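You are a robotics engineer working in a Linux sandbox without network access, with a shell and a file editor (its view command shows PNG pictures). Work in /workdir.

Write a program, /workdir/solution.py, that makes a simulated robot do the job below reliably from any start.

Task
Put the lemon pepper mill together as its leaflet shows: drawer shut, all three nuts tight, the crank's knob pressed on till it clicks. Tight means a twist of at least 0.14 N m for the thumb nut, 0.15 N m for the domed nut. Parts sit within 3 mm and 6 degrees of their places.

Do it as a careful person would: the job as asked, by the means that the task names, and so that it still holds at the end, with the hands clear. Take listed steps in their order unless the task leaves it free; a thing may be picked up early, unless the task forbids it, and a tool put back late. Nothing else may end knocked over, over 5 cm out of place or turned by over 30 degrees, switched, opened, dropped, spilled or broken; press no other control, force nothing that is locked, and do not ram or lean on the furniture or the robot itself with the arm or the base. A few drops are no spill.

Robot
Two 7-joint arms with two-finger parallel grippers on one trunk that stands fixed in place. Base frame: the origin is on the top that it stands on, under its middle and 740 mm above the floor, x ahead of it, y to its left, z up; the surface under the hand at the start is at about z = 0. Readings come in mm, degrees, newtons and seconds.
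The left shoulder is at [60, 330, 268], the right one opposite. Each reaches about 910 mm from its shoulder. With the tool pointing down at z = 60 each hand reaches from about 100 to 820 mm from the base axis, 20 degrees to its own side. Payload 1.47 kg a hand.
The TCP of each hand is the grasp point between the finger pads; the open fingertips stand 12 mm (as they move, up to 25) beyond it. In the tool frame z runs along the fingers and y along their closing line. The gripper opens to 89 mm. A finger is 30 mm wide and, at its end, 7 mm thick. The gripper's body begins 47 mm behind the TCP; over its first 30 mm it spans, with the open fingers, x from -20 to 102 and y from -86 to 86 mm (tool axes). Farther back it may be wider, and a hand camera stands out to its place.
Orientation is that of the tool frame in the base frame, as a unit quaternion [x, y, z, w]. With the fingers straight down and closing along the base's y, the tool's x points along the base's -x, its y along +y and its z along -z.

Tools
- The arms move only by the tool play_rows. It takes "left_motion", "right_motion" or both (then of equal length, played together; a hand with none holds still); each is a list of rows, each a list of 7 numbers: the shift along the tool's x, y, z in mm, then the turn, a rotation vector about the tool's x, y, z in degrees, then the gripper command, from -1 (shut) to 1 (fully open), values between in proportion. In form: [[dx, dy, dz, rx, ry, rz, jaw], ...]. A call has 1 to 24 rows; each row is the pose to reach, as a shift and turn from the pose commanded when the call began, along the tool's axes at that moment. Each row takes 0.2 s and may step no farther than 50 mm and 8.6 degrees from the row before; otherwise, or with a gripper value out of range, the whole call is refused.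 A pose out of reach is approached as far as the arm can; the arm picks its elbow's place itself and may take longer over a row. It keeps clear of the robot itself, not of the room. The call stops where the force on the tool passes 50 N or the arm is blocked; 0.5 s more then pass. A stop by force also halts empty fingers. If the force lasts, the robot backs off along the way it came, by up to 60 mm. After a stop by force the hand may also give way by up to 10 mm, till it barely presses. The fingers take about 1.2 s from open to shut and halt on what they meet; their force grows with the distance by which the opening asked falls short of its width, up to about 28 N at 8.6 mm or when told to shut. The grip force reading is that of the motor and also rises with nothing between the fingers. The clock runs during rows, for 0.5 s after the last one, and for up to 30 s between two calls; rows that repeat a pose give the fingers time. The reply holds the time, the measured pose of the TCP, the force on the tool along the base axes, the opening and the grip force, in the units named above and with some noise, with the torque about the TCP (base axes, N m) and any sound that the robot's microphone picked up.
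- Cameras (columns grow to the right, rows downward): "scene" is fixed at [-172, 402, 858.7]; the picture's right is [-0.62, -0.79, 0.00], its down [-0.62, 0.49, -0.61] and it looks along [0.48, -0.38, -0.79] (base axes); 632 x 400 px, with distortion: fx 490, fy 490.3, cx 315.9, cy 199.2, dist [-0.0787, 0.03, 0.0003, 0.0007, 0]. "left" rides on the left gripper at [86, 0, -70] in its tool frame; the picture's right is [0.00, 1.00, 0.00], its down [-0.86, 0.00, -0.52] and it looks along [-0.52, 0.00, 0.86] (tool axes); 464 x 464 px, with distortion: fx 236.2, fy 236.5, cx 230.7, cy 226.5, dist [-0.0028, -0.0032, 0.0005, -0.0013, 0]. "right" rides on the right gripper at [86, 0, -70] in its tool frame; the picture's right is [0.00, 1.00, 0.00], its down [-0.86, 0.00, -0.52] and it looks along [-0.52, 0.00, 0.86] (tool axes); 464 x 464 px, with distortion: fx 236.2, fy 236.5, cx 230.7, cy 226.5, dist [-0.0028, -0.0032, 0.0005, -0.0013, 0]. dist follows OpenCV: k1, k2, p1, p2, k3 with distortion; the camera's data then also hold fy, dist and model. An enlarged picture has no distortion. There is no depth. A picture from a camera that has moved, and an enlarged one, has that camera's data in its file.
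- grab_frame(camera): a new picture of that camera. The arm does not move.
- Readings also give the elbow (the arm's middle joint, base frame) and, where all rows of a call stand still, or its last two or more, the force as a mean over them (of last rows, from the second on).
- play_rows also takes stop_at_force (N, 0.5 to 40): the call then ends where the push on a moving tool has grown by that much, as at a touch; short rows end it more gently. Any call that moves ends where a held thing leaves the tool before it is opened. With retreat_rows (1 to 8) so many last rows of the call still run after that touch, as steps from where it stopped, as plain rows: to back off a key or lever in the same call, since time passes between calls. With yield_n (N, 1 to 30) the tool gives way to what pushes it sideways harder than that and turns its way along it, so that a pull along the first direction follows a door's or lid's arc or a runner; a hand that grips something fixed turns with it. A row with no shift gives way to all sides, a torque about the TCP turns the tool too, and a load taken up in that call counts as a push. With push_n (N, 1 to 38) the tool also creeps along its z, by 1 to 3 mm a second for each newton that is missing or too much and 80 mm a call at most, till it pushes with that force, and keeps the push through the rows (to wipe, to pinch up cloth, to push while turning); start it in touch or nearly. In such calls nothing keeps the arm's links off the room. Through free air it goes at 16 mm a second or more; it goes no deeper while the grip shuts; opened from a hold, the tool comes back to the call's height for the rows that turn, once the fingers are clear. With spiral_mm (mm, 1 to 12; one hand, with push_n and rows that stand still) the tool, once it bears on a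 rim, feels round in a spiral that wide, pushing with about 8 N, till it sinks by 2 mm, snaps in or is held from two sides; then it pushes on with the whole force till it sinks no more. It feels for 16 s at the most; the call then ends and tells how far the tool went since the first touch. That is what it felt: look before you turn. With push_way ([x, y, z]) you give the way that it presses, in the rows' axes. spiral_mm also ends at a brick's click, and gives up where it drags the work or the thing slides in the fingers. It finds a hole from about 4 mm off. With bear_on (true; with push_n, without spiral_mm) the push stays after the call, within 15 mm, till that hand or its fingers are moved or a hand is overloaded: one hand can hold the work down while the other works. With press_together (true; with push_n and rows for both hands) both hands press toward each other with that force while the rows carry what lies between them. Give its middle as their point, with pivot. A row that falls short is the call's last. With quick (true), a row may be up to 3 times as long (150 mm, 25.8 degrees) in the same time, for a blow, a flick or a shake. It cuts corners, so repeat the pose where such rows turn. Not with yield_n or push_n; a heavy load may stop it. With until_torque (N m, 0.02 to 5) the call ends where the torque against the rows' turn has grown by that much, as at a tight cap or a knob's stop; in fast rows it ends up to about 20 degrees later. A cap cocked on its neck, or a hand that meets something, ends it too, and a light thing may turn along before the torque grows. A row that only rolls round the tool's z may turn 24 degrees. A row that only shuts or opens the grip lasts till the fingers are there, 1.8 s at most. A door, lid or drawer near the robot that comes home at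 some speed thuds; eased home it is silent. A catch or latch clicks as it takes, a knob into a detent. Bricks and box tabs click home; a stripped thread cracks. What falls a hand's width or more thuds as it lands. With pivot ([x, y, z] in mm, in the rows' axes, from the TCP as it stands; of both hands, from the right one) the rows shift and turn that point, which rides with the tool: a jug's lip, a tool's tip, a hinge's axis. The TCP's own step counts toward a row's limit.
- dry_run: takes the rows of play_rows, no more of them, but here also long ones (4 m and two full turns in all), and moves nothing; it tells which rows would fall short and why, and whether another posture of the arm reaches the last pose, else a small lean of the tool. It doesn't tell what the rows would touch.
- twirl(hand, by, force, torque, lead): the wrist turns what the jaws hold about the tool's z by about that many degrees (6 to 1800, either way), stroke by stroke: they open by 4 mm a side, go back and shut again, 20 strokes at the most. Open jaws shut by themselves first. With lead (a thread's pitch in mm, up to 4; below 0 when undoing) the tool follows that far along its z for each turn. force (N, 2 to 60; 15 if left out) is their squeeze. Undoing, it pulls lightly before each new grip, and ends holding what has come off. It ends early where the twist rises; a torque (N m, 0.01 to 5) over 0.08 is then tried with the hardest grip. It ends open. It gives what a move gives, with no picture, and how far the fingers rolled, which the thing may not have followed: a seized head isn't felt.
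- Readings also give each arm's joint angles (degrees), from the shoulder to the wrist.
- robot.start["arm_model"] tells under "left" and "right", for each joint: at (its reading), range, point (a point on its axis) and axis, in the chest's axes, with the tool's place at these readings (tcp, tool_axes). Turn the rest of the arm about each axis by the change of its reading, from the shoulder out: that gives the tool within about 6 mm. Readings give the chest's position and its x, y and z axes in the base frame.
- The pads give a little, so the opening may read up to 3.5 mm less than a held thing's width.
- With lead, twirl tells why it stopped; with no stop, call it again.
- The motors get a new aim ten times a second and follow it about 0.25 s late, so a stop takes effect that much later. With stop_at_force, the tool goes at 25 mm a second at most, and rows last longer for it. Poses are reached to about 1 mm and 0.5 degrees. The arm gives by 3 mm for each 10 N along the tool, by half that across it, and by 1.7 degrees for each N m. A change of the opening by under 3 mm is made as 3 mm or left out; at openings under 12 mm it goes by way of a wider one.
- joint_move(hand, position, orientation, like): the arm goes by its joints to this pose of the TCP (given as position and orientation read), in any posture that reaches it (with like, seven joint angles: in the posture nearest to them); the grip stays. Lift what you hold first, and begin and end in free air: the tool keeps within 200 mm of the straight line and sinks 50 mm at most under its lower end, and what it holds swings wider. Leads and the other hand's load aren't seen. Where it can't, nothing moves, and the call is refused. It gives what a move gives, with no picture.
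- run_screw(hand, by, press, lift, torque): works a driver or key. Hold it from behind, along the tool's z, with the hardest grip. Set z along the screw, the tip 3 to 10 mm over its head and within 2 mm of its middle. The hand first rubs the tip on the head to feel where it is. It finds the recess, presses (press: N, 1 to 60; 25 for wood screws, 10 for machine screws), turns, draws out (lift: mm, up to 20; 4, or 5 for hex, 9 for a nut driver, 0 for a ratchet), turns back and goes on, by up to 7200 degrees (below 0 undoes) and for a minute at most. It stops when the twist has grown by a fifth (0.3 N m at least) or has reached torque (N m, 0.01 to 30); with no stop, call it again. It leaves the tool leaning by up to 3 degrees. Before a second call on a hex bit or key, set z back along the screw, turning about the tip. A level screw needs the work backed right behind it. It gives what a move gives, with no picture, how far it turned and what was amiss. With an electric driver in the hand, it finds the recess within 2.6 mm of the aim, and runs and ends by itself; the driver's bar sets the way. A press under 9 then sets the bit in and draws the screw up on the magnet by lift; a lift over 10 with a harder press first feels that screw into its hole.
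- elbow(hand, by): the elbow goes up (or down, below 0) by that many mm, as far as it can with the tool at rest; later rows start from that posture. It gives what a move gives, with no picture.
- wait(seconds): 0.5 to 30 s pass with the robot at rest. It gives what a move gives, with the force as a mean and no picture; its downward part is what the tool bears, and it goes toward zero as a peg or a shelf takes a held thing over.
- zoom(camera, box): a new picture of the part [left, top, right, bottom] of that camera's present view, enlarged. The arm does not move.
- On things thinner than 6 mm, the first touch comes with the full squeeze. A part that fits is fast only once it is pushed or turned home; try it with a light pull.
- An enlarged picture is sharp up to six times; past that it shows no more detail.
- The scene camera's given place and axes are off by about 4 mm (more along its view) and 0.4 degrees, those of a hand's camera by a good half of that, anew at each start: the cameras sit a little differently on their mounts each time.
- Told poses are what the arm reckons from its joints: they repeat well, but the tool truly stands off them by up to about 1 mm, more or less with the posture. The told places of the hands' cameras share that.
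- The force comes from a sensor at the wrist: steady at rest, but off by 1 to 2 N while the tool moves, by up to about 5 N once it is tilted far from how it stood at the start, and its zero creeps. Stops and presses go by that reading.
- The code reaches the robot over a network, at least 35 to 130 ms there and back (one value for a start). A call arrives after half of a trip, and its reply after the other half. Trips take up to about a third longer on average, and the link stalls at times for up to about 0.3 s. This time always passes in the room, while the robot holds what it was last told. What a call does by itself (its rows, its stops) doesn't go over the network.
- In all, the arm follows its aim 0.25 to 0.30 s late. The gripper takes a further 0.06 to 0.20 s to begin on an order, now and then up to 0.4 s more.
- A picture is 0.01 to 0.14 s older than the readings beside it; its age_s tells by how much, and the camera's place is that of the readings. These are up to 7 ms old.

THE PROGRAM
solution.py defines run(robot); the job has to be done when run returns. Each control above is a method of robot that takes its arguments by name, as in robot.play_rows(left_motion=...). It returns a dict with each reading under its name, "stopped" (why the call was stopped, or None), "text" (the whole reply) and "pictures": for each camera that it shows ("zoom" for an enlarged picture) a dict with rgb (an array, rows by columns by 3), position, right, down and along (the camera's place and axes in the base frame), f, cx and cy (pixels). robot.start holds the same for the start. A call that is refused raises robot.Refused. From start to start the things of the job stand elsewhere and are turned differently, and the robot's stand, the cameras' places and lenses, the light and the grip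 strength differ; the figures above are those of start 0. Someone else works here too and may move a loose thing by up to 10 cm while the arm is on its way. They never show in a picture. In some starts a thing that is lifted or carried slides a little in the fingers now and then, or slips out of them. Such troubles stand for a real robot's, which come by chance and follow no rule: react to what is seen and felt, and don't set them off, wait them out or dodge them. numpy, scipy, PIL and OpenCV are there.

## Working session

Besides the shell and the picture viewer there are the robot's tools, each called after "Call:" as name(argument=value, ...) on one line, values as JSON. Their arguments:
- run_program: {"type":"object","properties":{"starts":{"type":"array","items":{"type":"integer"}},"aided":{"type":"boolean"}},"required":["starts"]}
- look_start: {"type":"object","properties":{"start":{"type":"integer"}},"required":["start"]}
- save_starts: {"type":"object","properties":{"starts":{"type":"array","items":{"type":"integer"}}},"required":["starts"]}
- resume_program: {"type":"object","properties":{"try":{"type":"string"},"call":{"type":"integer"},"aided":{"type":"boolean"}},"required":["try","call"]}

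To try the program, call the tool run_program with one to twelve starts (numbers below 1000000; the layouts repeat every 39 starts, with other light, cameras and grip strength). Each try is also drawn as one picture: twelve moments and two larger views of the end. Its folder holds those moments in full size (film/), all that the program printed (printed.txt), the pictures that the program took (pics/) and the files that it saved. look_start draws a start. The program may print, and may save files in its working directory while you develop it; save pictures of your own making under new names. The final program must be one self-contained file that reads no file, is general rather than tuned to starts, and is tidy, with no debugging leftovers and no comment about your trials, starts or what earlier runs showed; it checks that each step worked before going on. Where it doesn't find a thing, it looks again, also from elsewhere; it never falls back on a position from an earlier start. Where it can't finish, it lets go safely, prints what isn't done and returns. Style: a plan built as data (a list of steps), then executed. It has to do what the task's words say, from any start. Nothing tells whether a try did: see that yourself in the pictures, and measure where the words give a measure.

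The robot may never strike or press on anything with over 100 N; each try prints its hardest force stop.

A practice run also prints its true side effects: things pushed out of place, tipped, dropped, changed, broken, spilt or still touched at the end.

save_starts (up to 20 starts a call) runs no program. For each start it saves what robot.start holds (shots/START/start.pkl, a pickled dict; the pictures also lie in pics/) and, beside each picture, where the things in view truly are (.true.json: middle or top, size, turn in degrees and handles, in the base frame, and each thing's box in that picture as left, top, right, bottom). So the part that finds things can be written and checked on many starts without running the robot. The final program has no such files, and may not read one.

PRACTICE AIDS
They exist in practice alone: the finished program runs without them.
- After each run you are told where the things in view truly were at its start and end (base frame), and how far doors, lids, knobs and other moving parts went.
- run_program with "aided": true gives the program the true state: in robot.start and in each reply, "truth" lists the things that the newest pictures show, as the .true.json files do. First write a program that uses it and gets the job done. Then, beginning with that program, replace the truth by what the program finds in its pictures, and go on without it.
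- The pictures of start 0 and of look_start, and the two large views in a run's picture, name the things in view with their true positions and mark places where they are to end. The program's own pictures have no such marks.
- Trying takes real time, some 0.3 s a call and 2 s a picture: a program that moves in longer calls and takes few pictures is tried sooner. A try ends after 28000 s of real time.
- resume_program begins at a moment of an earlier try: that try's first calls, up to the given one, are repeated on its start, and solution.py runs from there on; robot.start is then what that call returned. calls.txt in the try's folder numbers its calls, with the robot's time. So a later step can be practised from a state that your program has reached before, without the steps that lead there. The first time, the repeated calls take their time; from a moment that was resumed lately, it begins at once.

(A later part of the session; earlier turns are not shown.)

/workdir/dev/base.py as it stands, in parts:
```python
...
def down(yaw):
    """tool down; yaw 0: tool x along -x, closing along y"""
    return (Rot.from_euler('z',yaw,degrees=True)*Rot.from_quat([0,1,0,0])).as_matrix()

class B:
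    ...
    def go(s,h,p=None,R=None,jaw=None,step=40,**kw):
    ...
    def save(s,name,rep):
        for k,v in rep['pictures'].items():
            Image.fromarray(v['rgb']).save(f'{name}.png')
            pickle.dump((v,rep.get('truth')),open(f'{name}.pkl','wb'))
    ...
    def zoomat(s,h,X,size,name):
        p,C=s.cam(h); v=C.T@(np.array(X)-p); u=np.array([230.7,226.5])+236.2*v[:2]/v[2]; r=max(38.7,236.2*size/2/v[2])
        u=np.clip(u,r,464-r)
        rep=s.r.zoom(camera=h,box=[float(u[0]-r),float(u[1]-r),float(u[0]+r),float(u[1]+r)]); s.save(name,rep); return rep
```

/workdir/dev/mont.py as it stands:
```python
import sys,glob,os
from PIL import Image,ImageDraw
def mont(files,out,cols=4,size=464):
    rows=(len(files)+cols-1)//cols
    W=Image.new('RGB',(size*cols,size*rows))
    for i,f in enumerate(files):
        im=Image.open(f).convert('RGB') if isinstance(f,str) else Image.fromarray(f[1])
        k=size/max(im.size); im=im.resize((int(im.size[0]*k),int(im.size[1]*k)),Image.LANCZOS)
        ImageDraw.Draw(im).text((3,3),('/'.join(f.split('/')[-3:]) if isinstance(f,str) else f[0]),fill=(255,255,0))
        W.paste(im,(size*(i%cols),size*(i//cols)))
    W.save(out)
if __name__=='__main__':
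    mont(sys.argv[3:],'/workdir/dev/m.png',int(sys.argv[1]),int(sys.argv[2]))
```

View /workdir/dev/m.png

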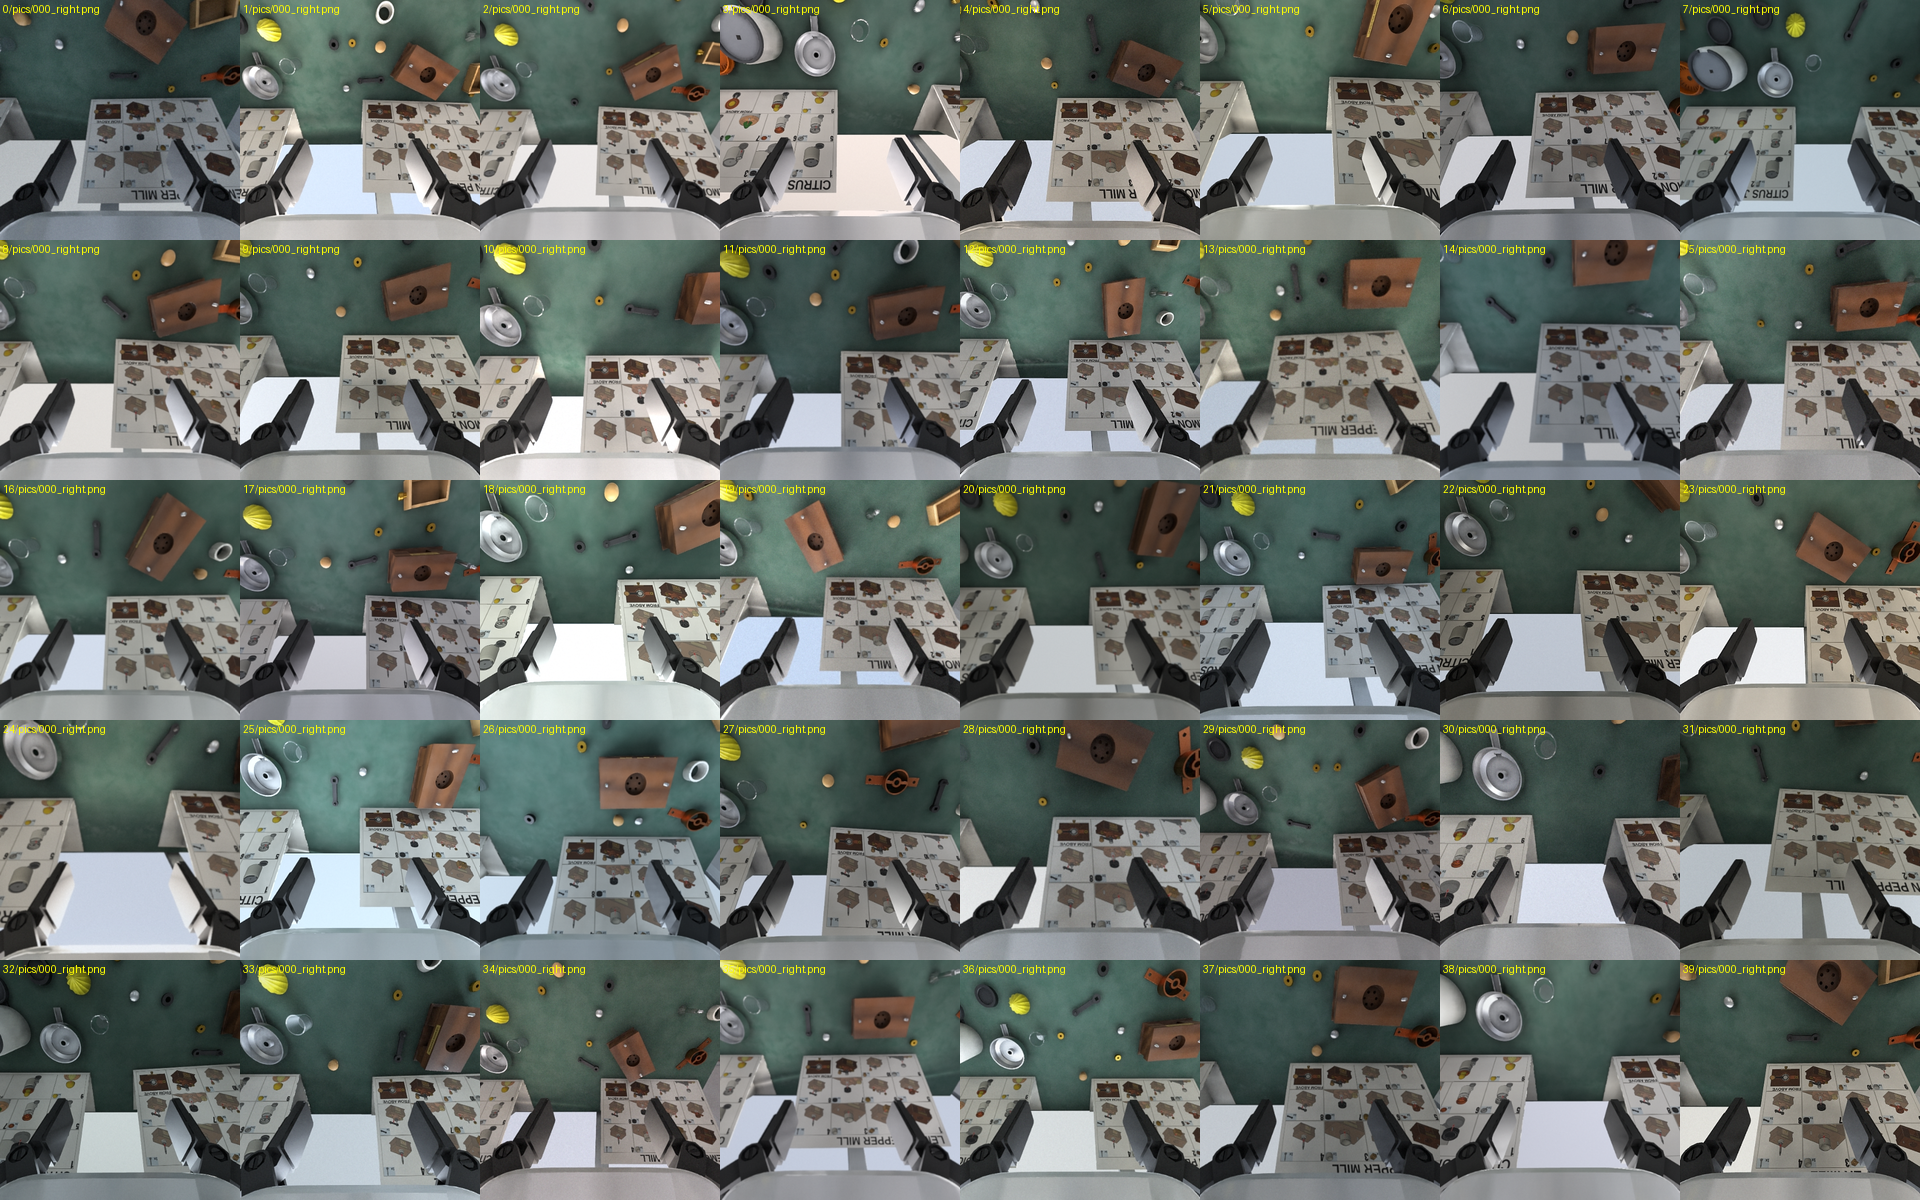

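Call:
run_program(starts=[37], aided=true)

```text
start 37: the program ran to its end; ended at 89 s after 81 calls; force stops 0; side effects: none; picture: runs/005_start37/film.png
truly, at the start (base frame, mm): mill box middle [289.0, 43.0, 44.0], turned -92.0 degrees; mill drawer middle [85.0, 182.0, 20.0], turned 53.0 degrees; ring burr middle [371.0, 348.0, 14.0], turned -160.0 degrees; burr shaft middle [289.0, 277.0, 46.0], turned 37.0 degrees; copper hopper middle [378.0, 224.0, 18.0], turned 83.0 degrees; setting collar middle [151.0, -14.0, 7.0], turned 61.0 degrees; crank middle [145.0, -102.0, 12.0], turned -15.0 degrees; thumb nut middle [253.0, -143.0, 8.0], turned 49.0 degrees; thumb nut middle [245.0, -75.0, 8.0], turned 145.0 degrees; domed nut middle [375.0, -27.0, 10.0], turned 98.0 degrees; crank knob middle [421.0, -78.0, 17.0], turned -57.0 degrees; leaflet middle [565.0, 43.0, 133.0], turned -90.0 degrees; juice glass middle [300.0, -360.0, 31.0], turned -90.0 degrees
truly, at the end (base frame, mm): mill box middle [289.0, 43.0, 44.0], turned -92.0 degrees; mill drawer middle [85.0, 182.0, 20.0], turned 53.0 degrees; ring burr middle [371.0, 348.0, 14.0], turned -160.0 degrees; burr shaft middle [289.0, 277.0, 46.0], turned 37.0 degrees; copper hopper middle [378.0, 224.0, 18.0], turned 83.0 degrees; setting collar middle [151.0, -14.0, 7.0], turned 61.0 degrees; crank middle [145.0, -102.0, 12.0], turned -15.0 degrees; thumb nut middle [245.0, -75.0, 8.0], turned 145.0 degrees; domed nut middle [375.0, -27.0, 10.0], turned 98.0 degrees; crank knob middle [421.0, -78.0, 17.0], turned -57.0 degrees
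nd would fall short: row 1, 2, 3, 4 (row 1: the arm would meet the other arm; short by 0.0 mm and 91.0 degrees; another posture of the arm reaches the last pose)', 'right hand would fall short': 'row 1, 2, 3, 4 (row 1: the arm would meet the other arm; short by 0.0 mm and 91.0 degrees; another posture of the arm reaches the last pose)', 'truth': [{'name': 'mill box', 'centre': [289.0, 43.0, 44.0], 'size': [156.0, 108.0, 88.0], 'yaw': -92.0, 'tilt': 0, 'foot_top_z': [0.0, 88.0]}, {'name': 'mill drawer', 'centre': [85.0, 182.0, 20.0], 'size': [58.0, 110.0, 39.0], 'yaw': 53.0, 'tilt': 0, 'foot_top_z': [0.0, 39.0]}, {'name': 'ring burr', 'centre': [371.0, 348.0, 14.0], 'size': [44.0, 44.0, 28.0], 'yaw': -160.0, 'tilt': 0, 'foot_top_z': [0.0, 28.0]}, {'name': 'burr shaft', 'centre': [289.0, 277.0, 46.0], 'size': [30.0, 30.0, 93.0], 'yaw': 37.0, 'tilt': 0, 'foot_top_z': [0.0, 93.0]}, {'name': 'copper hopper', 'centre': [378.0, 224.0, 18.0], 'size': [146.0, 59.0, 36.0], 'yaw': 83.0, 'tilt': 0, 'foot_top_z': [0.0, 36.0]}, {'name': 'setting collar', 'centre': [151.0, -14.0, 7.0], 'size': [30.0, 30.0, 14.0], 'yaw': 61.0, 'tilt': 0, 'foot_top_z': [0.0, 14.0]}, {'name': 'crank', 'centre': [145.0, -102.0, 12.0], 'size': [94.0, 24.0, 23.0], 'yaw': -15.0, 'tilt': 0, 'foot_top_z': [0.0, 23.0]}, {'name': 'thumb nut', 'centre': [253.0, -143.0, 8.0], 'size': [22.0, 22.0, 16.0], 'yaw': 49.0, 'tilt': 0, 'foot_top_z': [0.0, 16.0]}, {'name': 'thumb nut', 'centre': [245.0, -75.0, 8.0], 'size': [22.0, 22.0, 16.0], 'yaw': 145.0, 'tilt': 0, 'foot_top_z': [0.0, 16.0]}, {'name': 'domed nut', 'centre': [375.0, -27.0, 10.0], 'size': [24.0, 24.0, 20.0], 'yaw': 98.0, 'tilt': 0, 'foot_top_z': [0.0, 20.0]}, {'name': 'crank knob', 'centre': [421.0, -78.0, 17.0], 'size': [30.0, 30.0, 33.0], 'yaw': -57.0, 'tilt':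 0, 'foot_top_z': [0.0, 33.0]}], 'pictures': {}}
left hand would fall short: row 2 (row 2: the arm would meet the robot's body; short by 230.0 mm and 0.0 degrees; no clear posture reaches the last pose from here)
left hand would fall short: row 2 (row 2: the arm would meet the robot's body; short by 203.0 mm and 0.0 degrees; no clear posture reaches the last pose from here; it does with the tool turned by [5.0, 30.0, 0.0] degrees about the base axes)
left hand would fall short: row 2 (row 2: the arm would meet the other arm; short by 124.0 mm and 0.0 degrees; no clear posture reaches the last pose from here; it does with the tool turned by [3.0, 15.0, 0.0] degrees about the base axes)
```

```bash
cd /workdir; grep -c STOP runs/005_start37/printed.txt; grep -A1 STOP runs/005_start37/printed.txt | cut -c1-300; python3 dev/mont.py 4 464 runs/005_start37/millbox*_o.png runs/005_start37/burr*.png runs/005_start37/milldr*.png
```

```text
0
```

View /workdir/dev/m.png

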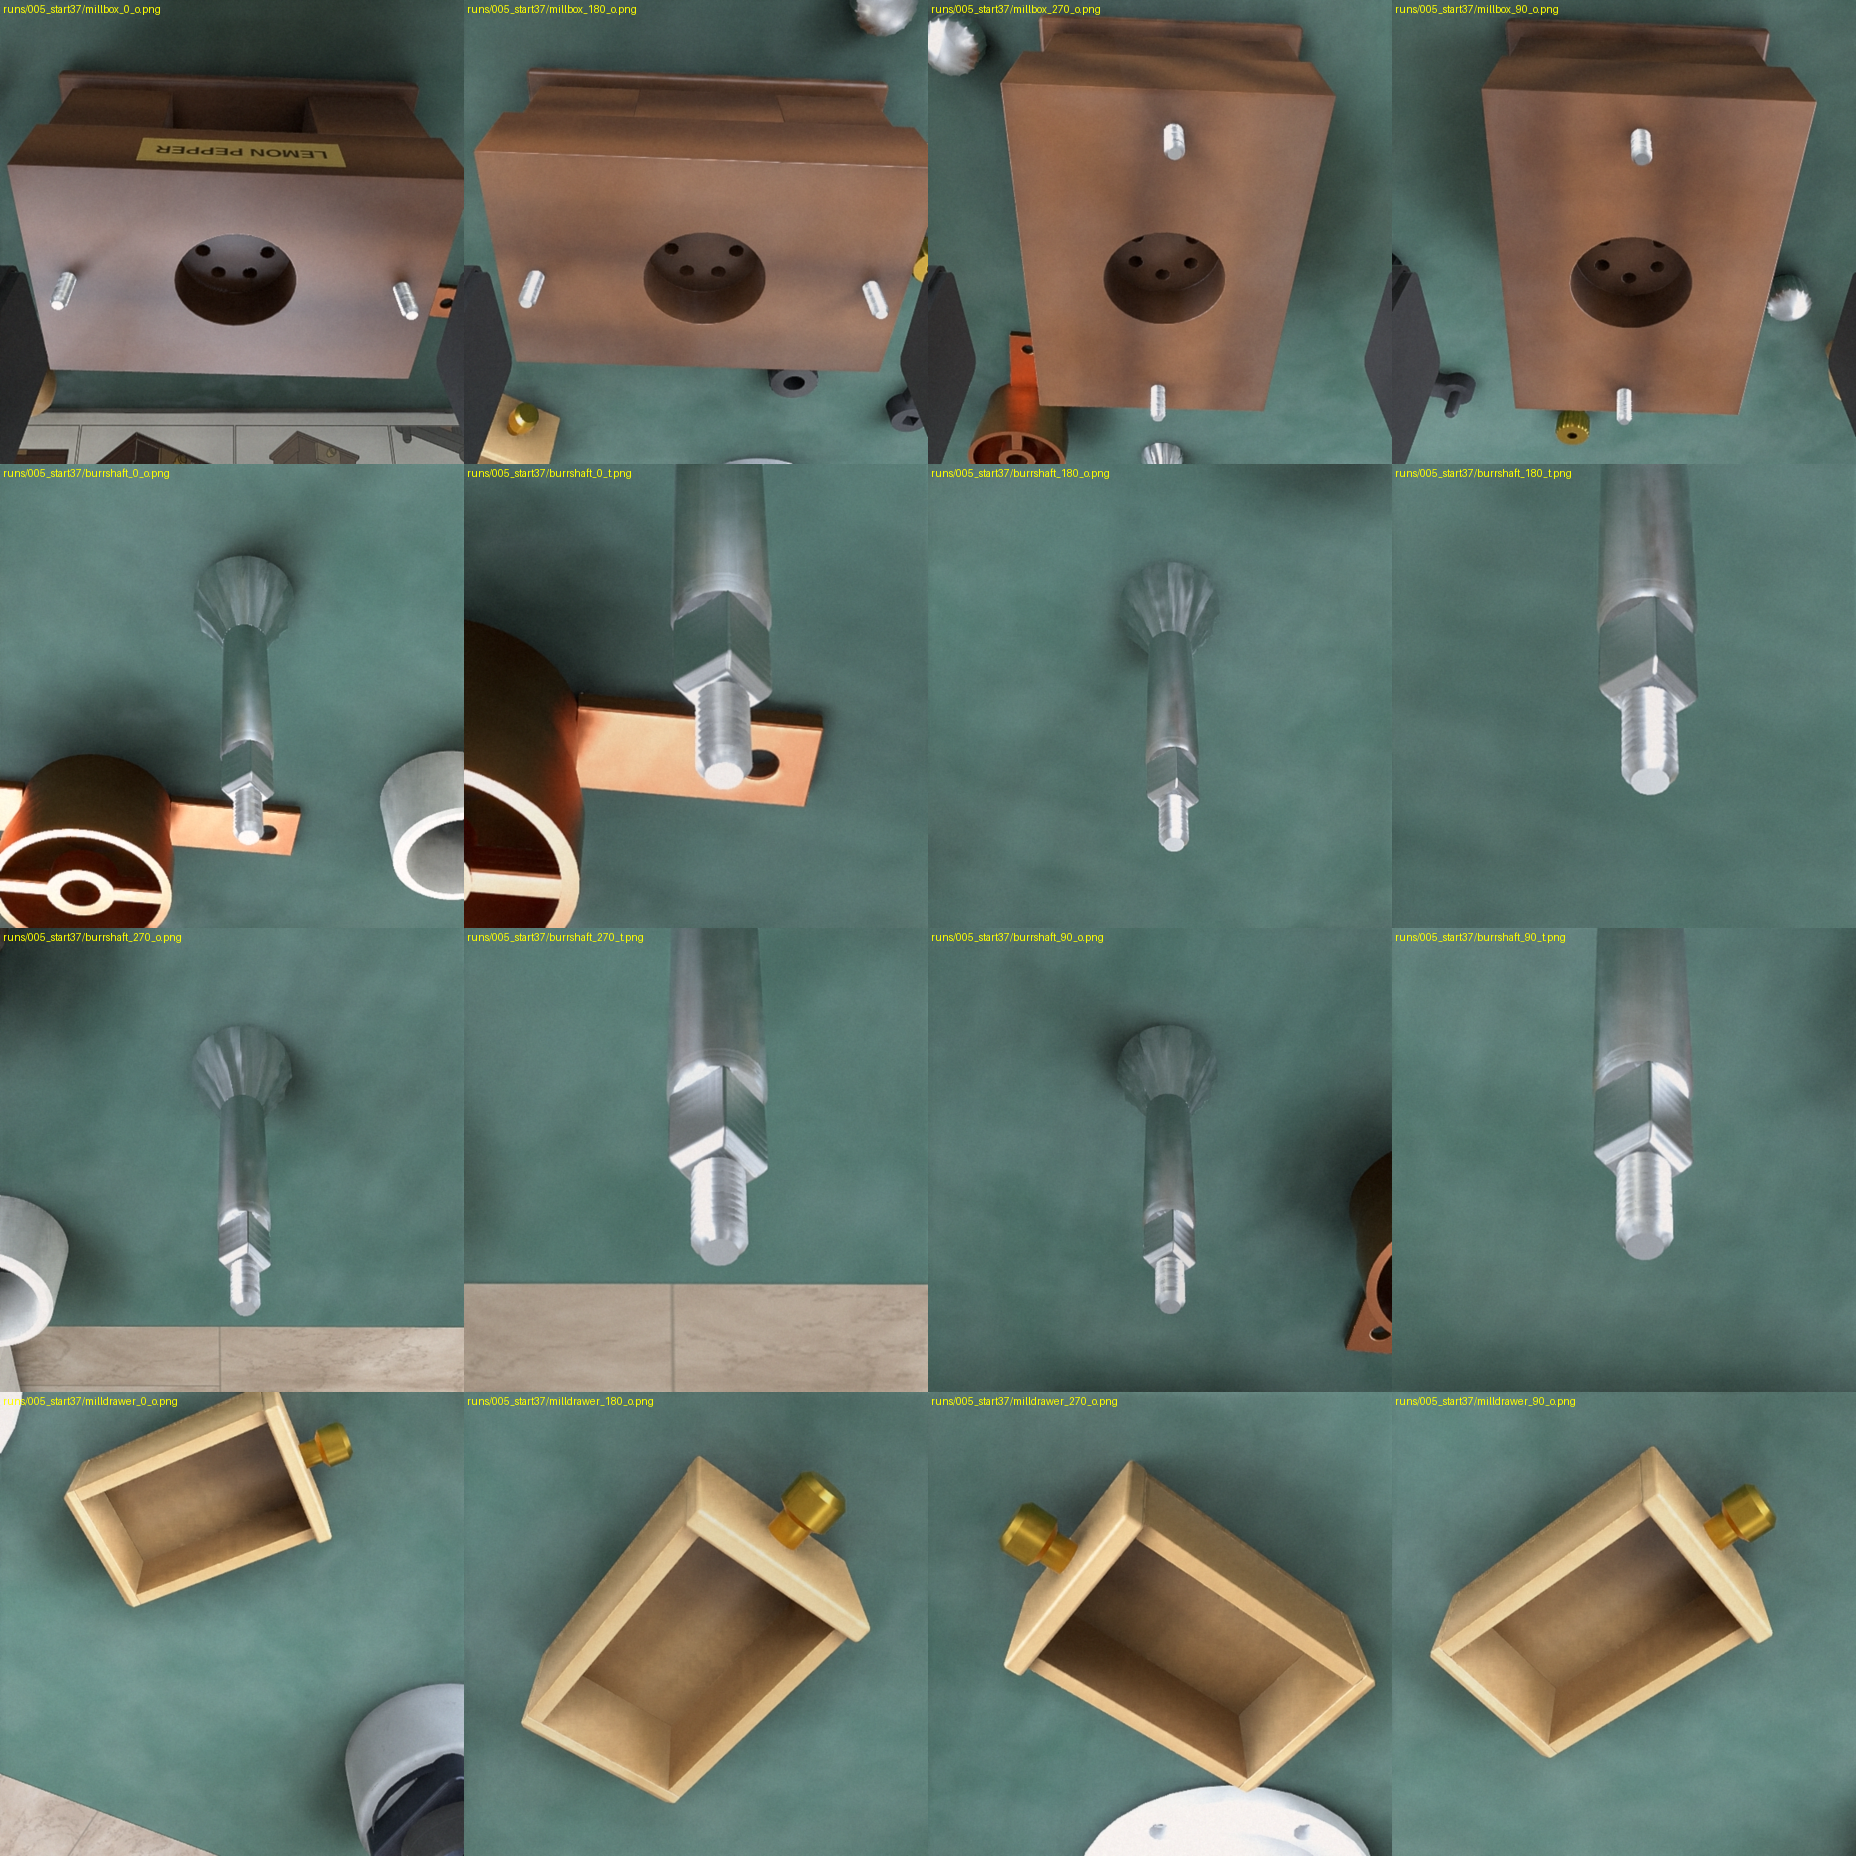

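```bash
cd /workdir; cat > dev/vt.py <<'E'
import numpy as np, cv2, pickle, glob, sys
from scipy.spatial.transform import Rotation as Rot
from mont import mont
np.set_printoptions(precision=3,suppress=True,linewidth=170)
class View:
    def __init__(s,pic,cal=np.zeros(6)):
        s.rgb=pic['rgb']; s.img=cv2.GaussianBlur(pic['rgb'].astype(np.float32),(0,0),0.8)
        s.P0=np.array(pic['position'],float); s.C0=Rot.from_matrix(np.array([pic['right'],pic['down'],pic['along']]).T).as_matrix()
        s.f=pic['f']; s.c=np.array([pic['cx'],pic['cy']]); s.set(cal)
    def set(s,cal):
        s.P=s.P0+s.C0@cal[:3]; s.C=s.C0@Rot.from_rotvec(cal[3:6],degrees=True).as_matrix(); s.k=1+(cal[6] if len(cal)>6 else 0)/100
    def project(s,X):
        v=(X-s.P)@s.C; return s.c+s.k*s.f*v[...,:2]/v[...,2:]
    def ray(s,u):
        u=np.array(u,float); return np.concatenate([(u-s.c)/s.f/s.k,np.ones(u.shape[:-1]+(1,))],-1)@s.C.T
    def plane(s,u,z):
        r=s.ray(u); return s.P+r*((z-s.P[2])/r[...,2:])
    def rect(s,o,ex,ey,nx,ny,res):
        g=np.array(o)+(np.arange(nx)[None,:,None]-nx/2)*res*np.array(ex)+(np.arange(ny)[:,None,None]-ny/2)*res*np.array(ey)
        return cv2.remap(s.rgb,s.project(g).astype(np.float32),None,cv2.INTER_CUBIC)
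def load(f,cal=np.zeros(6)): v=View(pickle.load(open(f,'rb'))[0],cal); v.name=f.split('/')[-1]; return v
def circle(x,y,z,r,n=40,a0=0,a1=360):
    a=np.radians(a0+(a1-a0)*(np.arange(n)+.5)/n); c,s=np.cos(a),np.sin(a)
    p=np.stack([x+r*c,y+r*s,z+0*a],1); return np.stack([p,p+.1*np.stack([-s,c,0*a],1)],1)
def line(p,q,n=20):
    p=np.array(p,float);q=np.array(q,float); t=((np.arange(n)+1)/(n+1))[:,None]; X=p+t*(q-p)
    return np.stack([X,X+.1*(q-p)/np.linalg.norm(q-p)],1)
def rect(x0,x1,y0,y1,z,n=20):
    c=[(x0,y0,z),(x1,y0,z),(x1,y1,z),(x0,y1,z)]; return np.concatenate([line(c[i],c[(i+1)%4],n) for i in range(4)])
def place(E,x,y,yaw,z=0): return E@Rot.from_euler('z',yaw,degrees=True).as_matrix().T+[x,y,z]
def search(v,uv,reach):
    p=uv[:,0]; t=uv[:,1]-p; t/=np.linalg.norm(t,axis=1,keepdims=True); n=np.stack([t[:,1],-t[:,0]],1)
    o=np.arange(-reach-1,reach+1.01,.5)
    g=sum(cv2.remap(v.img,(p[:,None]+k*t[:,None]+o[None,:,None]*n[:,None]).astype(np.float32),None,cv2.INTER_LINEAR,borderMode=cv2.BORDER_REPLICATE) for k in(-1.5,0,1.5))/3
    d=np.linalg.norm(g[:,2:]-g[:,:-2],axis=2); o=o[1:-1]
    pk=(d[:,1:-1]>=d[:,:-2])&(d[:,1:-1]>d[:,2:])
    sc=d[:,1:-1]*pk*np.exp(-.5*(o[1:-1]/reach)**2); i=sc.argmax(1)+1; k=np.arange(len(p))
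    a,b,c=d[k,i-1],d[k,i],d[k,i+1]; off=o[i]+.25*(a-c)/np.minimum(a-2*b+c,-1e-6)
    ok=(sc.max(1)>2.5)&(p>3).all(1)&(p<460).all(1)
    return p+n*np.where(ok,off,0)[:,None],n,ok
def fit(views,fn,x0,sig,reaches=(12,8,4,3,2)):
    x=np.array(x0,float); x0=x.copy(); sig=np.array(sig,float)
    for reach in reaches:
        S=[search(v,u,reach) for v,u in zip(views,fn(x))]
        q,n,ok=[np.concatenate(a) for a in zip(*S)]
        res=lambda x:((np.concatenate(fn(x))[:,0]-q)*n).sum(1)
        r=res(x); J=np.stack([(res(x+1e-3*e)-r)/1e-3 for e in np.eye(len(x))],1); dx=0*x
        for it in range(10):
            w=ok/(1+((r+J@dx)/(reach/4))**2)
            dx=-np.linalg.solve(J.T@(J*w[:,None])+np.diag(1/sig**2),J.T@(w*r)+(x-x0)/sig**2)
        x=x+dx
    r=res(x); print('inl',(ok&(abs(r)<1)).mean().round(2),'mad',np.median(abs(r[ok])).round(3))
    return x
def show(views,uvs,cols=4,size=464):
    out=[]
    for v,u in zip(views,uvs):
        im=cv2.resize(v.rgb,None,fx=2,fy=2,interpolation=cv2.INTER_CUBIC)
        for p in u[:,0]: cv2.circle(im,tuple(int(a) for a in np.round((p*2+.5)*16)),20,(255,0,0),-1,cv2.LINE_AA,4)
        out.append((v.name,im))
    mont(out,'/workdir/dev/m.png',cols,size)
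E
cat > dev/meas1.py <<'E'
from vt import *
V=[load(f) for f in sorted(glob.glob('../runs/005_start37/millbox*.pkl'))]
def fn(x):
    for v in V: v.set(x[:7])
    L,W,H,R,hr,hz=x[10:16]
    E=np.concatenate([rect(-L,L,-W,W,H),circle(0,0,H,R)]+([circle(hr*np.cos(a),hr*np.sin(a),hz,x[16],10) for a in np.arange(6)*np.pi/3]+[circle(s*x[17],0,x[18],2,8) for s in(-1,1)] if full else []))
    return [v.project(place(E,*x[7:10])) for v in V]
full=0
sig=[2,2,2,.3,.3,.3,.001,2,2,2,5,5,5,5,5,5,1,3,3]
x=fit(V,fn,[0]*7+[289,43,-92,75,50,74,23,13,56,2.5,63,88],sig,(20,20,12,8,4,3));print(x)
full=1
x=fit(V,fn,x,sig,(6,6,4,3,2));print(x)
sig[6]=1
x2=fit(V,fn,x,sig,(4,3,2));print(x2)
for v in V:
    V0=V;V=[v]; print(v.name,fit(V,fn,x,[1e-4]*7+[2,2,2,1e-4,1e-4,1e-4]+[1e-4]*6,(3,2))[7:10]);V=V0
show(V,fn(x)); np.save('cal37.npy',x)
E
cd dev; python3 meas1.py
```

```text
inl 0.69 mad 0.281
[ -2.163  -0.253  -0.233   0.054  -0.141   0.131   0.    292.363  42.134 -92.31   75.963  50.033  74.821  22.757  13.     56.      2.5    63.     88.   ]
inl 0.81 mad 0.201
[ -2.199  -0.272  -0.073   0.08   -0.132   0.13    0.    290.393  42.225 -92.306  75.974  48.04   74.583  22.512  12.962  56.663   2.764  62.017  88.755]
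inl 0.81 mad 0.205
[ -2.199  -0.208  -0.204   0.08   -0.132   0.131   0.012 290.392  42.224 -92.307  75.975  48.04   74.711  22.512  12.962  56.794   2.765  62.015  88.887]
inl 0.78 mad 0.141
millbox_0_o.pkl [290.264  42.136 -92.328]
inl 0.88 mad 0.106
millbox_0_t.pkl [290.374  42.297 -92.255]
inl 0.77 mad 0.128
millbox_180_o.pkl [290.127  42.143 -92.311]
inl 0.9 mad 0.174
millbox_180_t.pkl [290.361  42.34  -92.274]
inl 0.76 mad 0.142
millbox_270_o.pkl [290.425  42.251 -92.288]
inl 0.84 mad 0.121
millbox_270_t.pkl [290.464  42.171 -92.276]
inl 0.79 mad 0.209
millbox_90_o.pkl [290.475  42.271 -92.359]
inl 0.84 mad 0.103
millbox_90_t.pkl [290.486  42.205 -92.361]
```

View /workdir/dev/m.png

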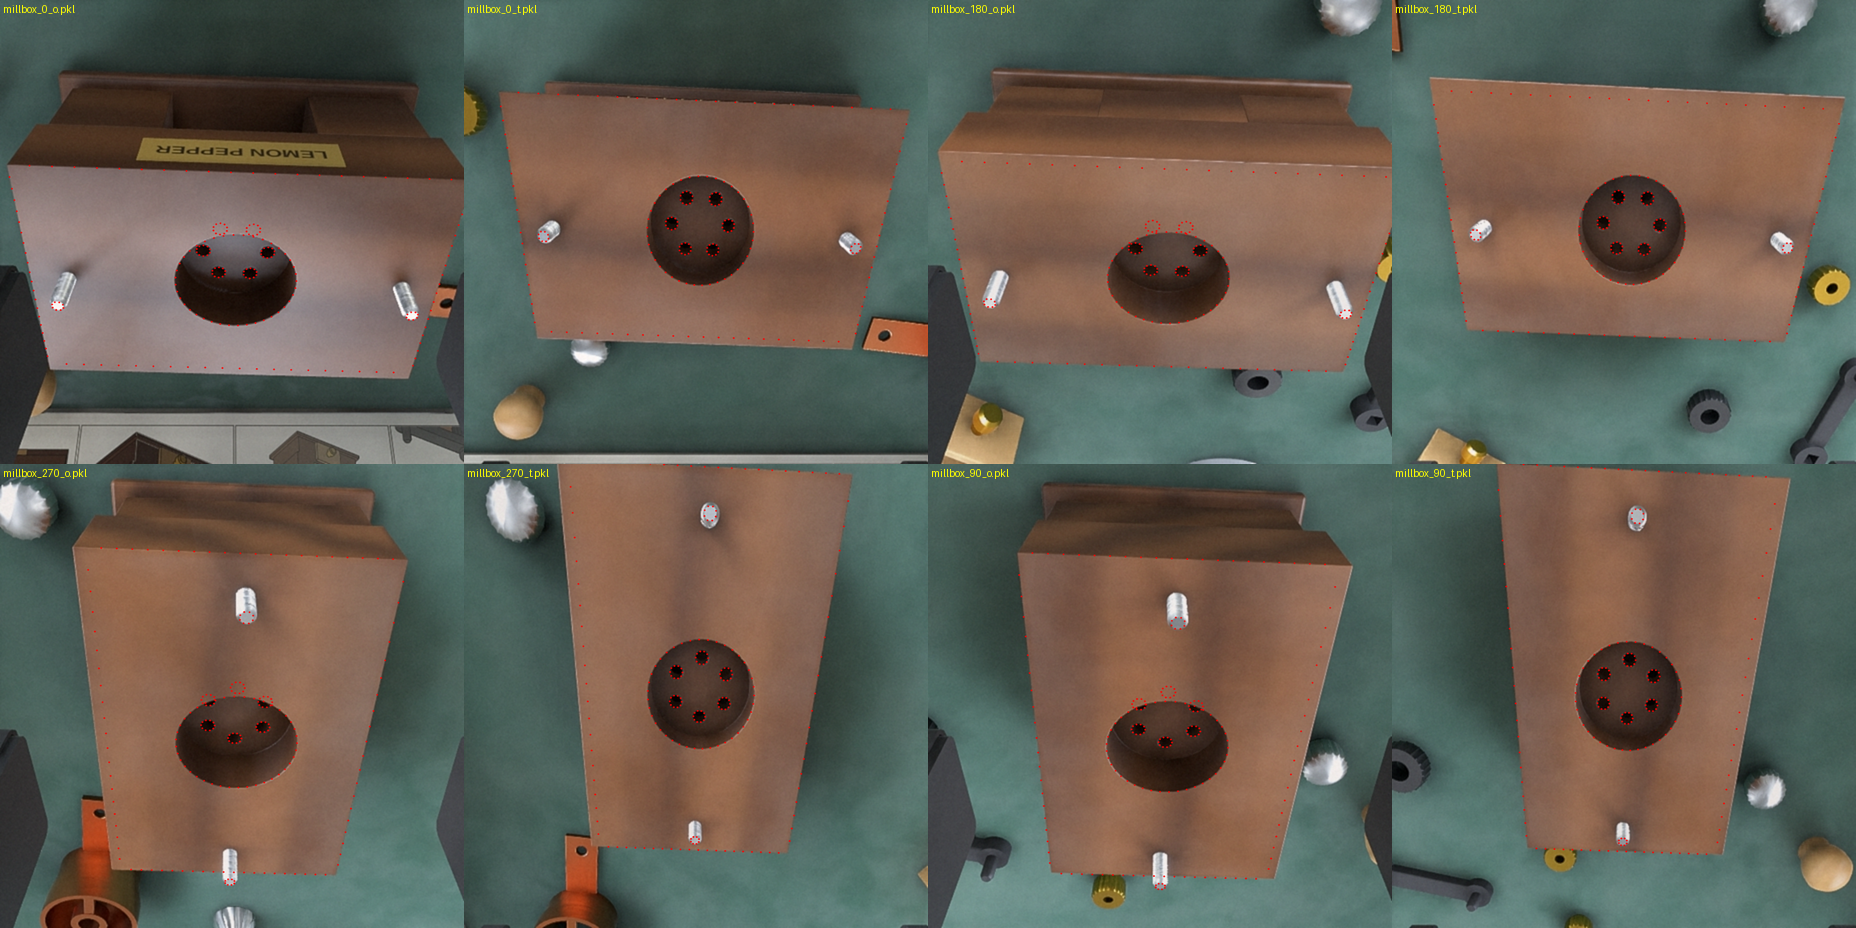

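```bash
cd /workdir/dev; cat >> vt.py <<'E'
BOX=np.concatenate([rect(-76,76,-48,52,74),circle(0,0,74,22.5)]+[circle(13*np.cos(a),13*np.sin(a),56,2.75,10) for a in np.arange(6)*np.pi/3])
def calib(files,x0):
    V=[load(f) for f in files]
    def fn(x):
        for v in V: v.set(x[:6])
        return [v.project(place(BOX,*x[6:9])) for v in V]
    return fit(V,fn,[0]*6+x0,[2,2,2,.3,.3,.3,1,1,2],(20,20,12,8,4,3,2))
def grid(im,res,step=10):
    im=im.copy(); h,w=im.shape[:2]
    for k in range(-20,21):
        for j in range(-20,21):
            cv2.circle(im,(int(round(w/2+k*step/res)),int(round(h/2+j*step/res))),2 if k==0 or j==0 else 1,(255,0,0),-1)
    return im
E
cat > meas2.py <<'E'
from vt import *
D='../runs/005_start37/'
x=calib(sorted(glob.glob(D+'millbox*.pkl')),[290,42,-92]);print(x); cal=x[:6]; np.save('cal37.npy',cal)
v=load(D+'millbox_0_o.pkl',cal); R=Rot.from_euler('z',x[8],degrees=True).as_matrix(); o=np.array([*x[6:8],0])
out=[('front',grid(cv2.convertScaleAbs(v.rect(o+R@[0,-48,40],R[:,0],[0,0,-1],900,900,.2),alpha=2),.2))]
v=load(D+'millbox_90_o.pkl',cal); sg=np.sign((v.P-o)@R[:,0])
out+=[(f'side{sg}',grid(cv2.convertScaleAbs(v.rect(o+R@[76*sg,0,40],R[:,1],[0,0,-1],900,900,.2),alpha=2),.2))]
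V=[load(f,cal) for f in sorted(glob.glob(D+'crank*.pkl'))]
def fn(x):
    R1,h1,L,R2,h2,w,h3,sq,pr,h4=x[3:]
    E=np.concatenate([circle(0,0,h1,R1),circle(L,0,h2,R2,30,-130,130),line([15,w,h3],[L-12,w,h3]),line([15,-w,h3],[L-12,-w,h3]),rect(-sq,sq,-sq,sq,h1,6),circle(L,0,h4,pr,12)])
    return [v.project(place(E,*x[:3])) for v in V]
x=fit(V,fn,[146-35*.966,-103+35*.26,-15,12,12,72,10,8,7,8,4.5,3,23],[3]*13,(12,8,8,4,3,2));print('crank',x)
R=Rot.from_euler('z',x[2],degrees=True).as_matrix(); o=np.array([*x[:2],0])
out+=[(V[i].name,grid(cv2.convertScaleAbs(V[i].rect(o+R@[40,0,10],R[:,0],[0,0,-1],900,900,.125),alpha=1.5),.125)) for i in (2,)]
V=[load(f,cal) for f in sorted(glob.glob(D+'milldrawer*.pkl'))]
def fn(x):
    w,wi,b,bi,h,pw,pf,ph=x[3:]
    E=np.concatenate([line([s*ww,3,h],[s*ww,75,h]) for s in(-1,1) for ww in(w,wi)]+[line([-20,bb,h],[20,bb,h]) for bb in(b,bi)]+[rect(-pw,pw,pf,0,ph,10)])
    return [v.project(place(E,*x[:3])) for v in V]
x=fit(V,fn,[86+27*.8,181-27*.6,53,26,21,82,77,34,29,-6,39],[3]*11,(12,8,8,4,3,2));print('drawer',x)
show(V,fn(x)); import shutil; shutil.copy('m.png','m1.png')
R=Rot.from_euler('z',x[2],degrees=True).as_matrix(); o=np.array([*x[:2],0])
out+=[(V[i].name,grid(V[i].rect(o+R@[0,30,34],R[:,0],-R[:,1],900,900,.15),.15)) for i in (1,)]
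V=[load(f,cal) for f in sorted(glob.glob(D+'burrshaft*_t.pkl'))]
fn=lambda x:[v.project(circle(*x,16)) for v in V]
x=fit(V,fn,[290,276,93,2],[3]*4,(12,8,8,4,3,2));print('shaft',x)
for nm,z,res in(('burrshaft_270_o.pkl',50,.15),('burrshaft_270_t.pkl',80,.05)):
    v=load(D+nm,cal); d=np.array([*x[:2],0])-v.P; e=np.array([-d[1],d[0],0]);e/=np.linalg.norm(e)
    out+=[(nm+str((np.array([*x[:2],z])-v.P).round()),grid(v.rect([*x[:2],z],e,[0,0,-1],900,900,res),res,10 if res>.1 else 2))]
mont(out,'m.png',3,620)
E
python3 meas2.py
```

```text
inl 0.92 mad 0.211
[ -2.199  -0.685   0.45    0.054  -0.13    0.127 290.402  42.226 -92.309]
inl 0.89 mad 0.321
crank [112.725 -93.234 -15.137  11.995  11.98   71.984   9.989   9.003   6.774   8.226   4.409   2.815  23.041]
inl 0.94 mad 0.26
drawer [109.965 163.869  52.814  23.289  23.288  83.956  78.94   34.319  29.346  -0.012  37.364]
inl 0.67 mad 0.274
shaft [289.719 277.005  92.601   2.027]
```

View /workdir/dev/m.png

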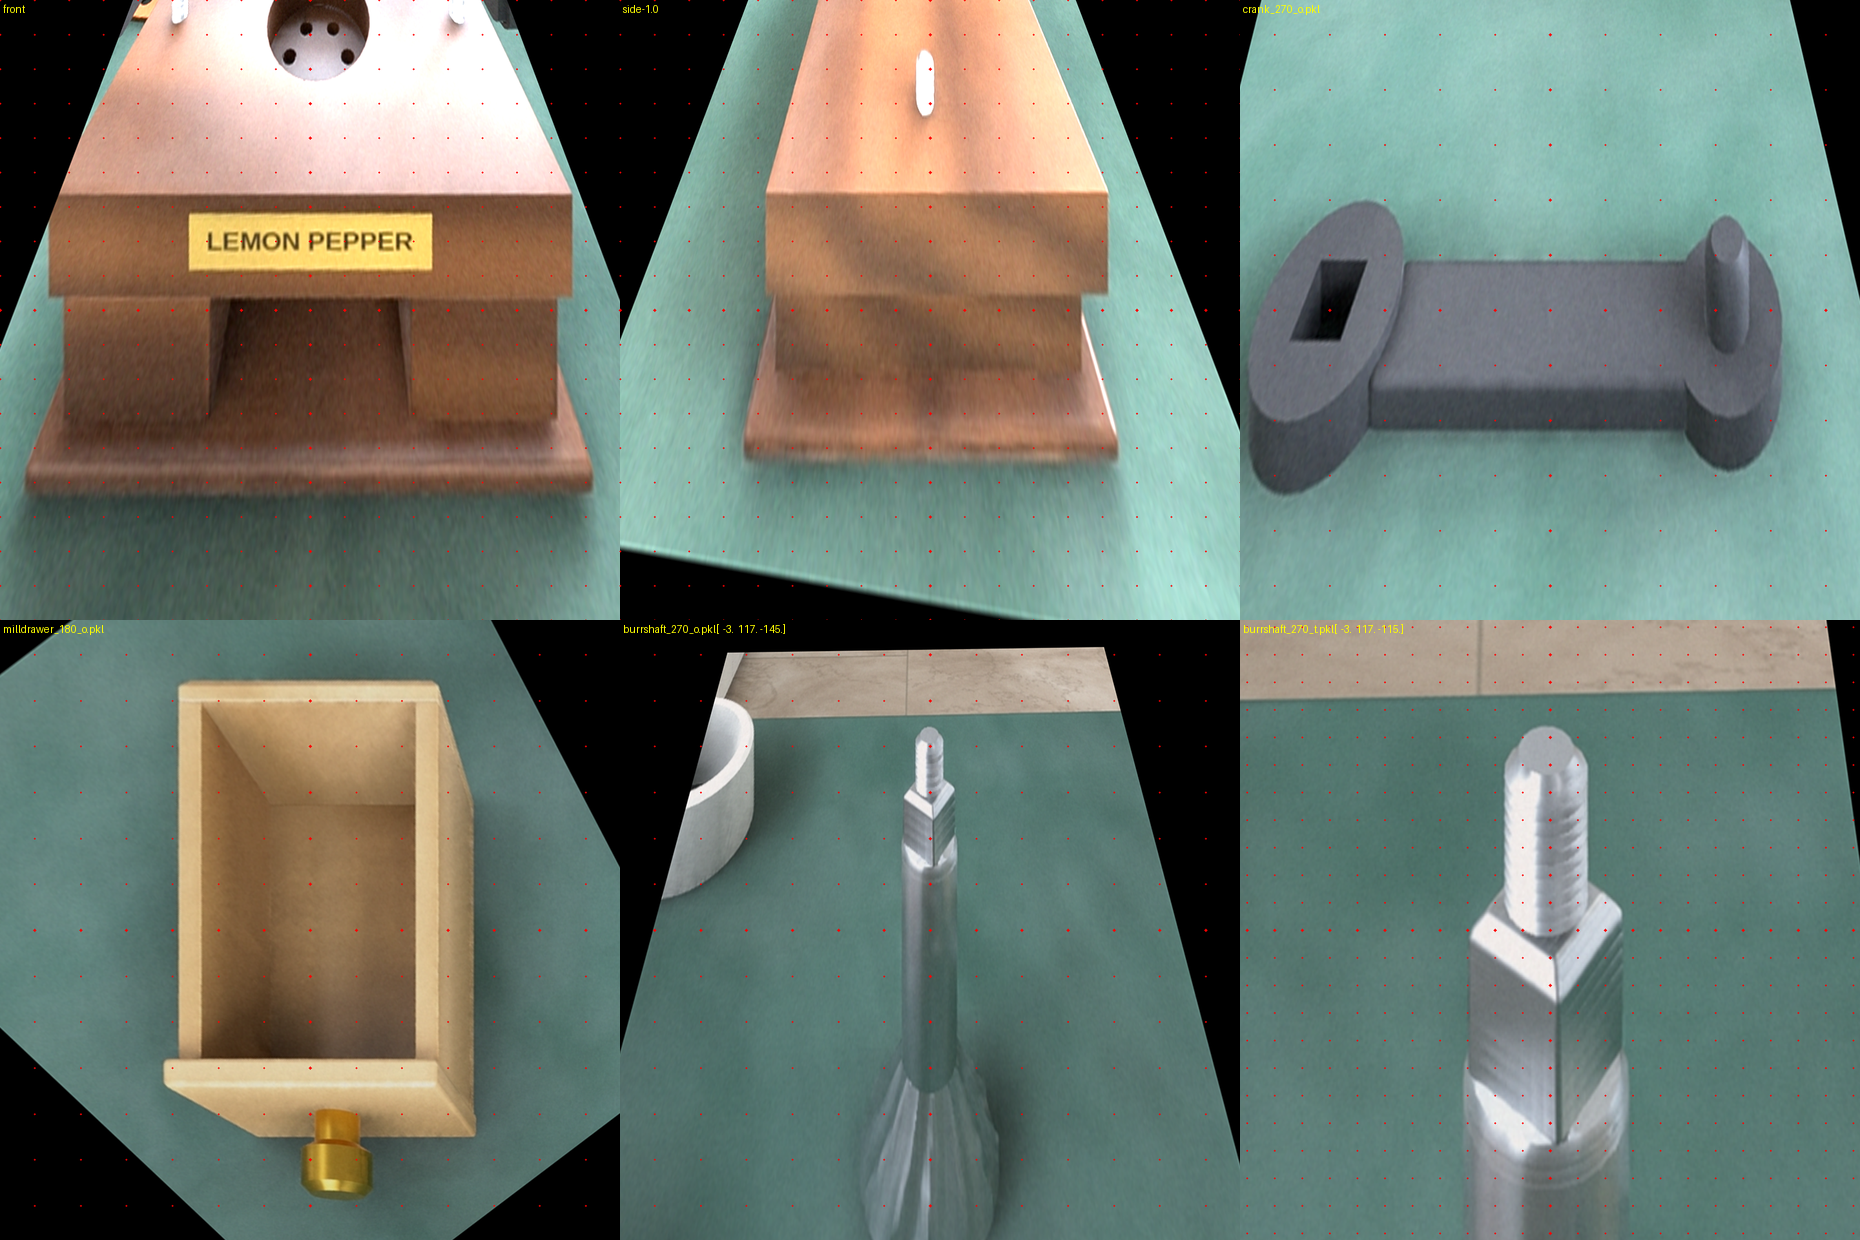

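View /workdir/dev/m1.png

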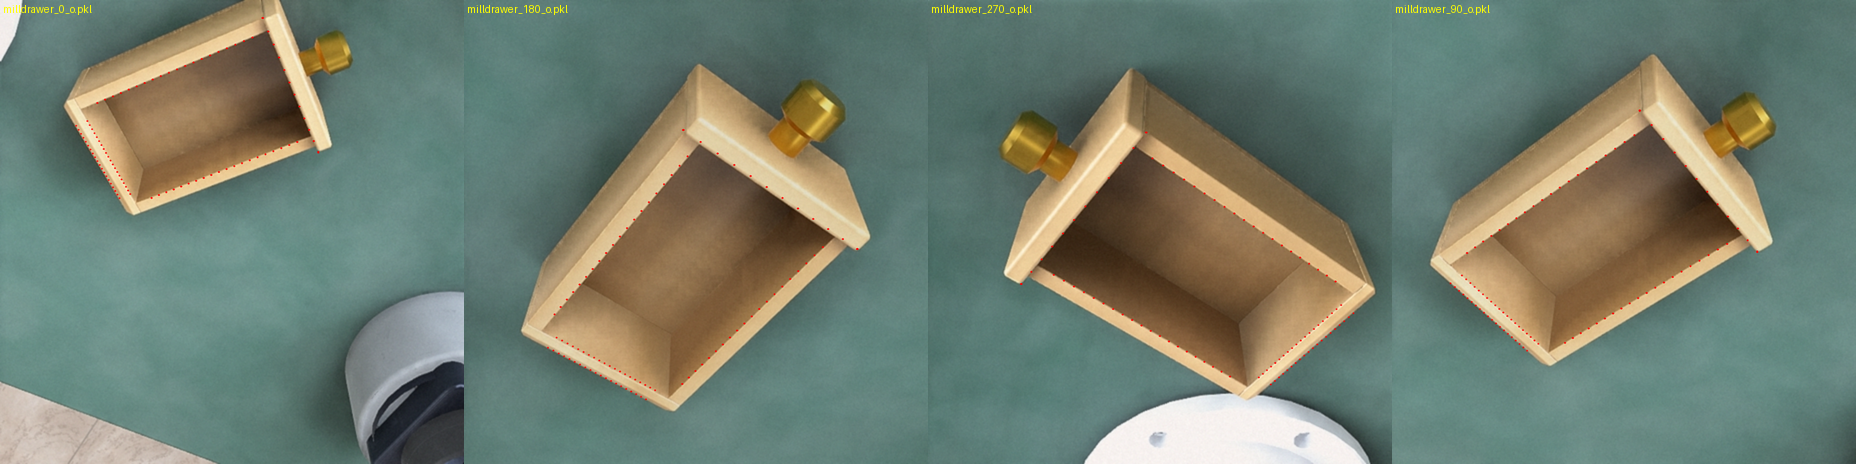

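```bash
cd /workdir; cat dev/base.py > solution.py; cat >> solution.py <<'E'
def run(robot):
    b=B(robot)
    T={t['name']:t for t in robot.start['truth']}
    b.go('left',[250,700,350])
    h='right'
    sc=robot.start['pictures']['scene']
    X=np.array([420,-120,230.]); d=X-sc['position']; az=np.degrees(np.arctan2(d[1],d[0]))
    C=np.array([sc['right'],sc['down'],sc['along']]); v=C@(X+[0,0,60]-sc['position']); u=np.array([sc['cx'],sc['cy']])+sc['f']*v[:2]/v[2]
    print(u,az)
    for nm,y,j in(('open',az-180,1),('w30',az-180,-.33),('w0',az-180,-1),('side',az-90,-.33)):
        b.go(h,X,down(y)); r=b.go(h,jaw=j); r=robot.wait(seconds=1); print(nm,r['right_gripper_width'],r['right_position'],r['right_orientation'])
        top=max(0,u[1]-85)
        b.save('g_'+nm,robot.zoom(camera='scene',box=[float(u[0]-134),float(top),float(u[0]+134),float(top+170)]))
    b.go(h,[330,-170,200],down(0))
    for j in(1,.3,0,-.5,-1):
        b.go(h,[330,-170,35],jaw=j); r=robot.wait(seconds=1)
        r=b.go(h,[330,-170,5],step=1.3,stop_at_force=3); r=robot.wait(seconds=.5); print('TIP',j,r['right_gripper_width'],r['right_position'],r['right_force'],r['right_grip_force'])
    b.go(h,[330,-170,200]);b.go(h,jaw=1)
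    k=0
    for name in ('mill box','copper hopper','ring burr','thumb nut','domed nut','crank knob','setting collar'):
        t=T[name]; c=np.array(t['centre']); n=name.replace(' ','')
        size=max(t['size'])*1.25
        yaws=[0,-90,-180] if c[0]<400 else [70,-90]
        k+=1
        if k%2==0: yaws=yaws[::-1]
        for y in yaws:
            R=down(y)
            b.go(h,[*b.p[h][:2],200])
            b.go(h,[*(c+R[:,0]*20)[:2],200],R)
            r=b.go(h,[*(c+R[:,0]*(50 if name=='mill box' else 10))[:2],150 if name=='mill box' else 125],R); q=b.zoomat(h,c,size,f'{n}_{-y}_o')
            p=q['pictures']['zoom']; Rr=Rot.from_quat(r['right_orientation']).as_matrix()
            print('MOUNT',(Rr.T@(p['position']-r['right_position'])).round(2),np.round(r['right_position']-b.p[h],2),Rot.from_matrix(Rr.T@R).as_rotvec(degrees=True).round(2),r['right_joint angles'])
            if name=='mill box':
                b.go(h,[*(c-R[:,0]*40)[:2],200],R); b.zoomat(h,c+[0,0,30],size,f'{n}_{-y}_t')
    print(q.keys())
E
```

```text
(no output)
```

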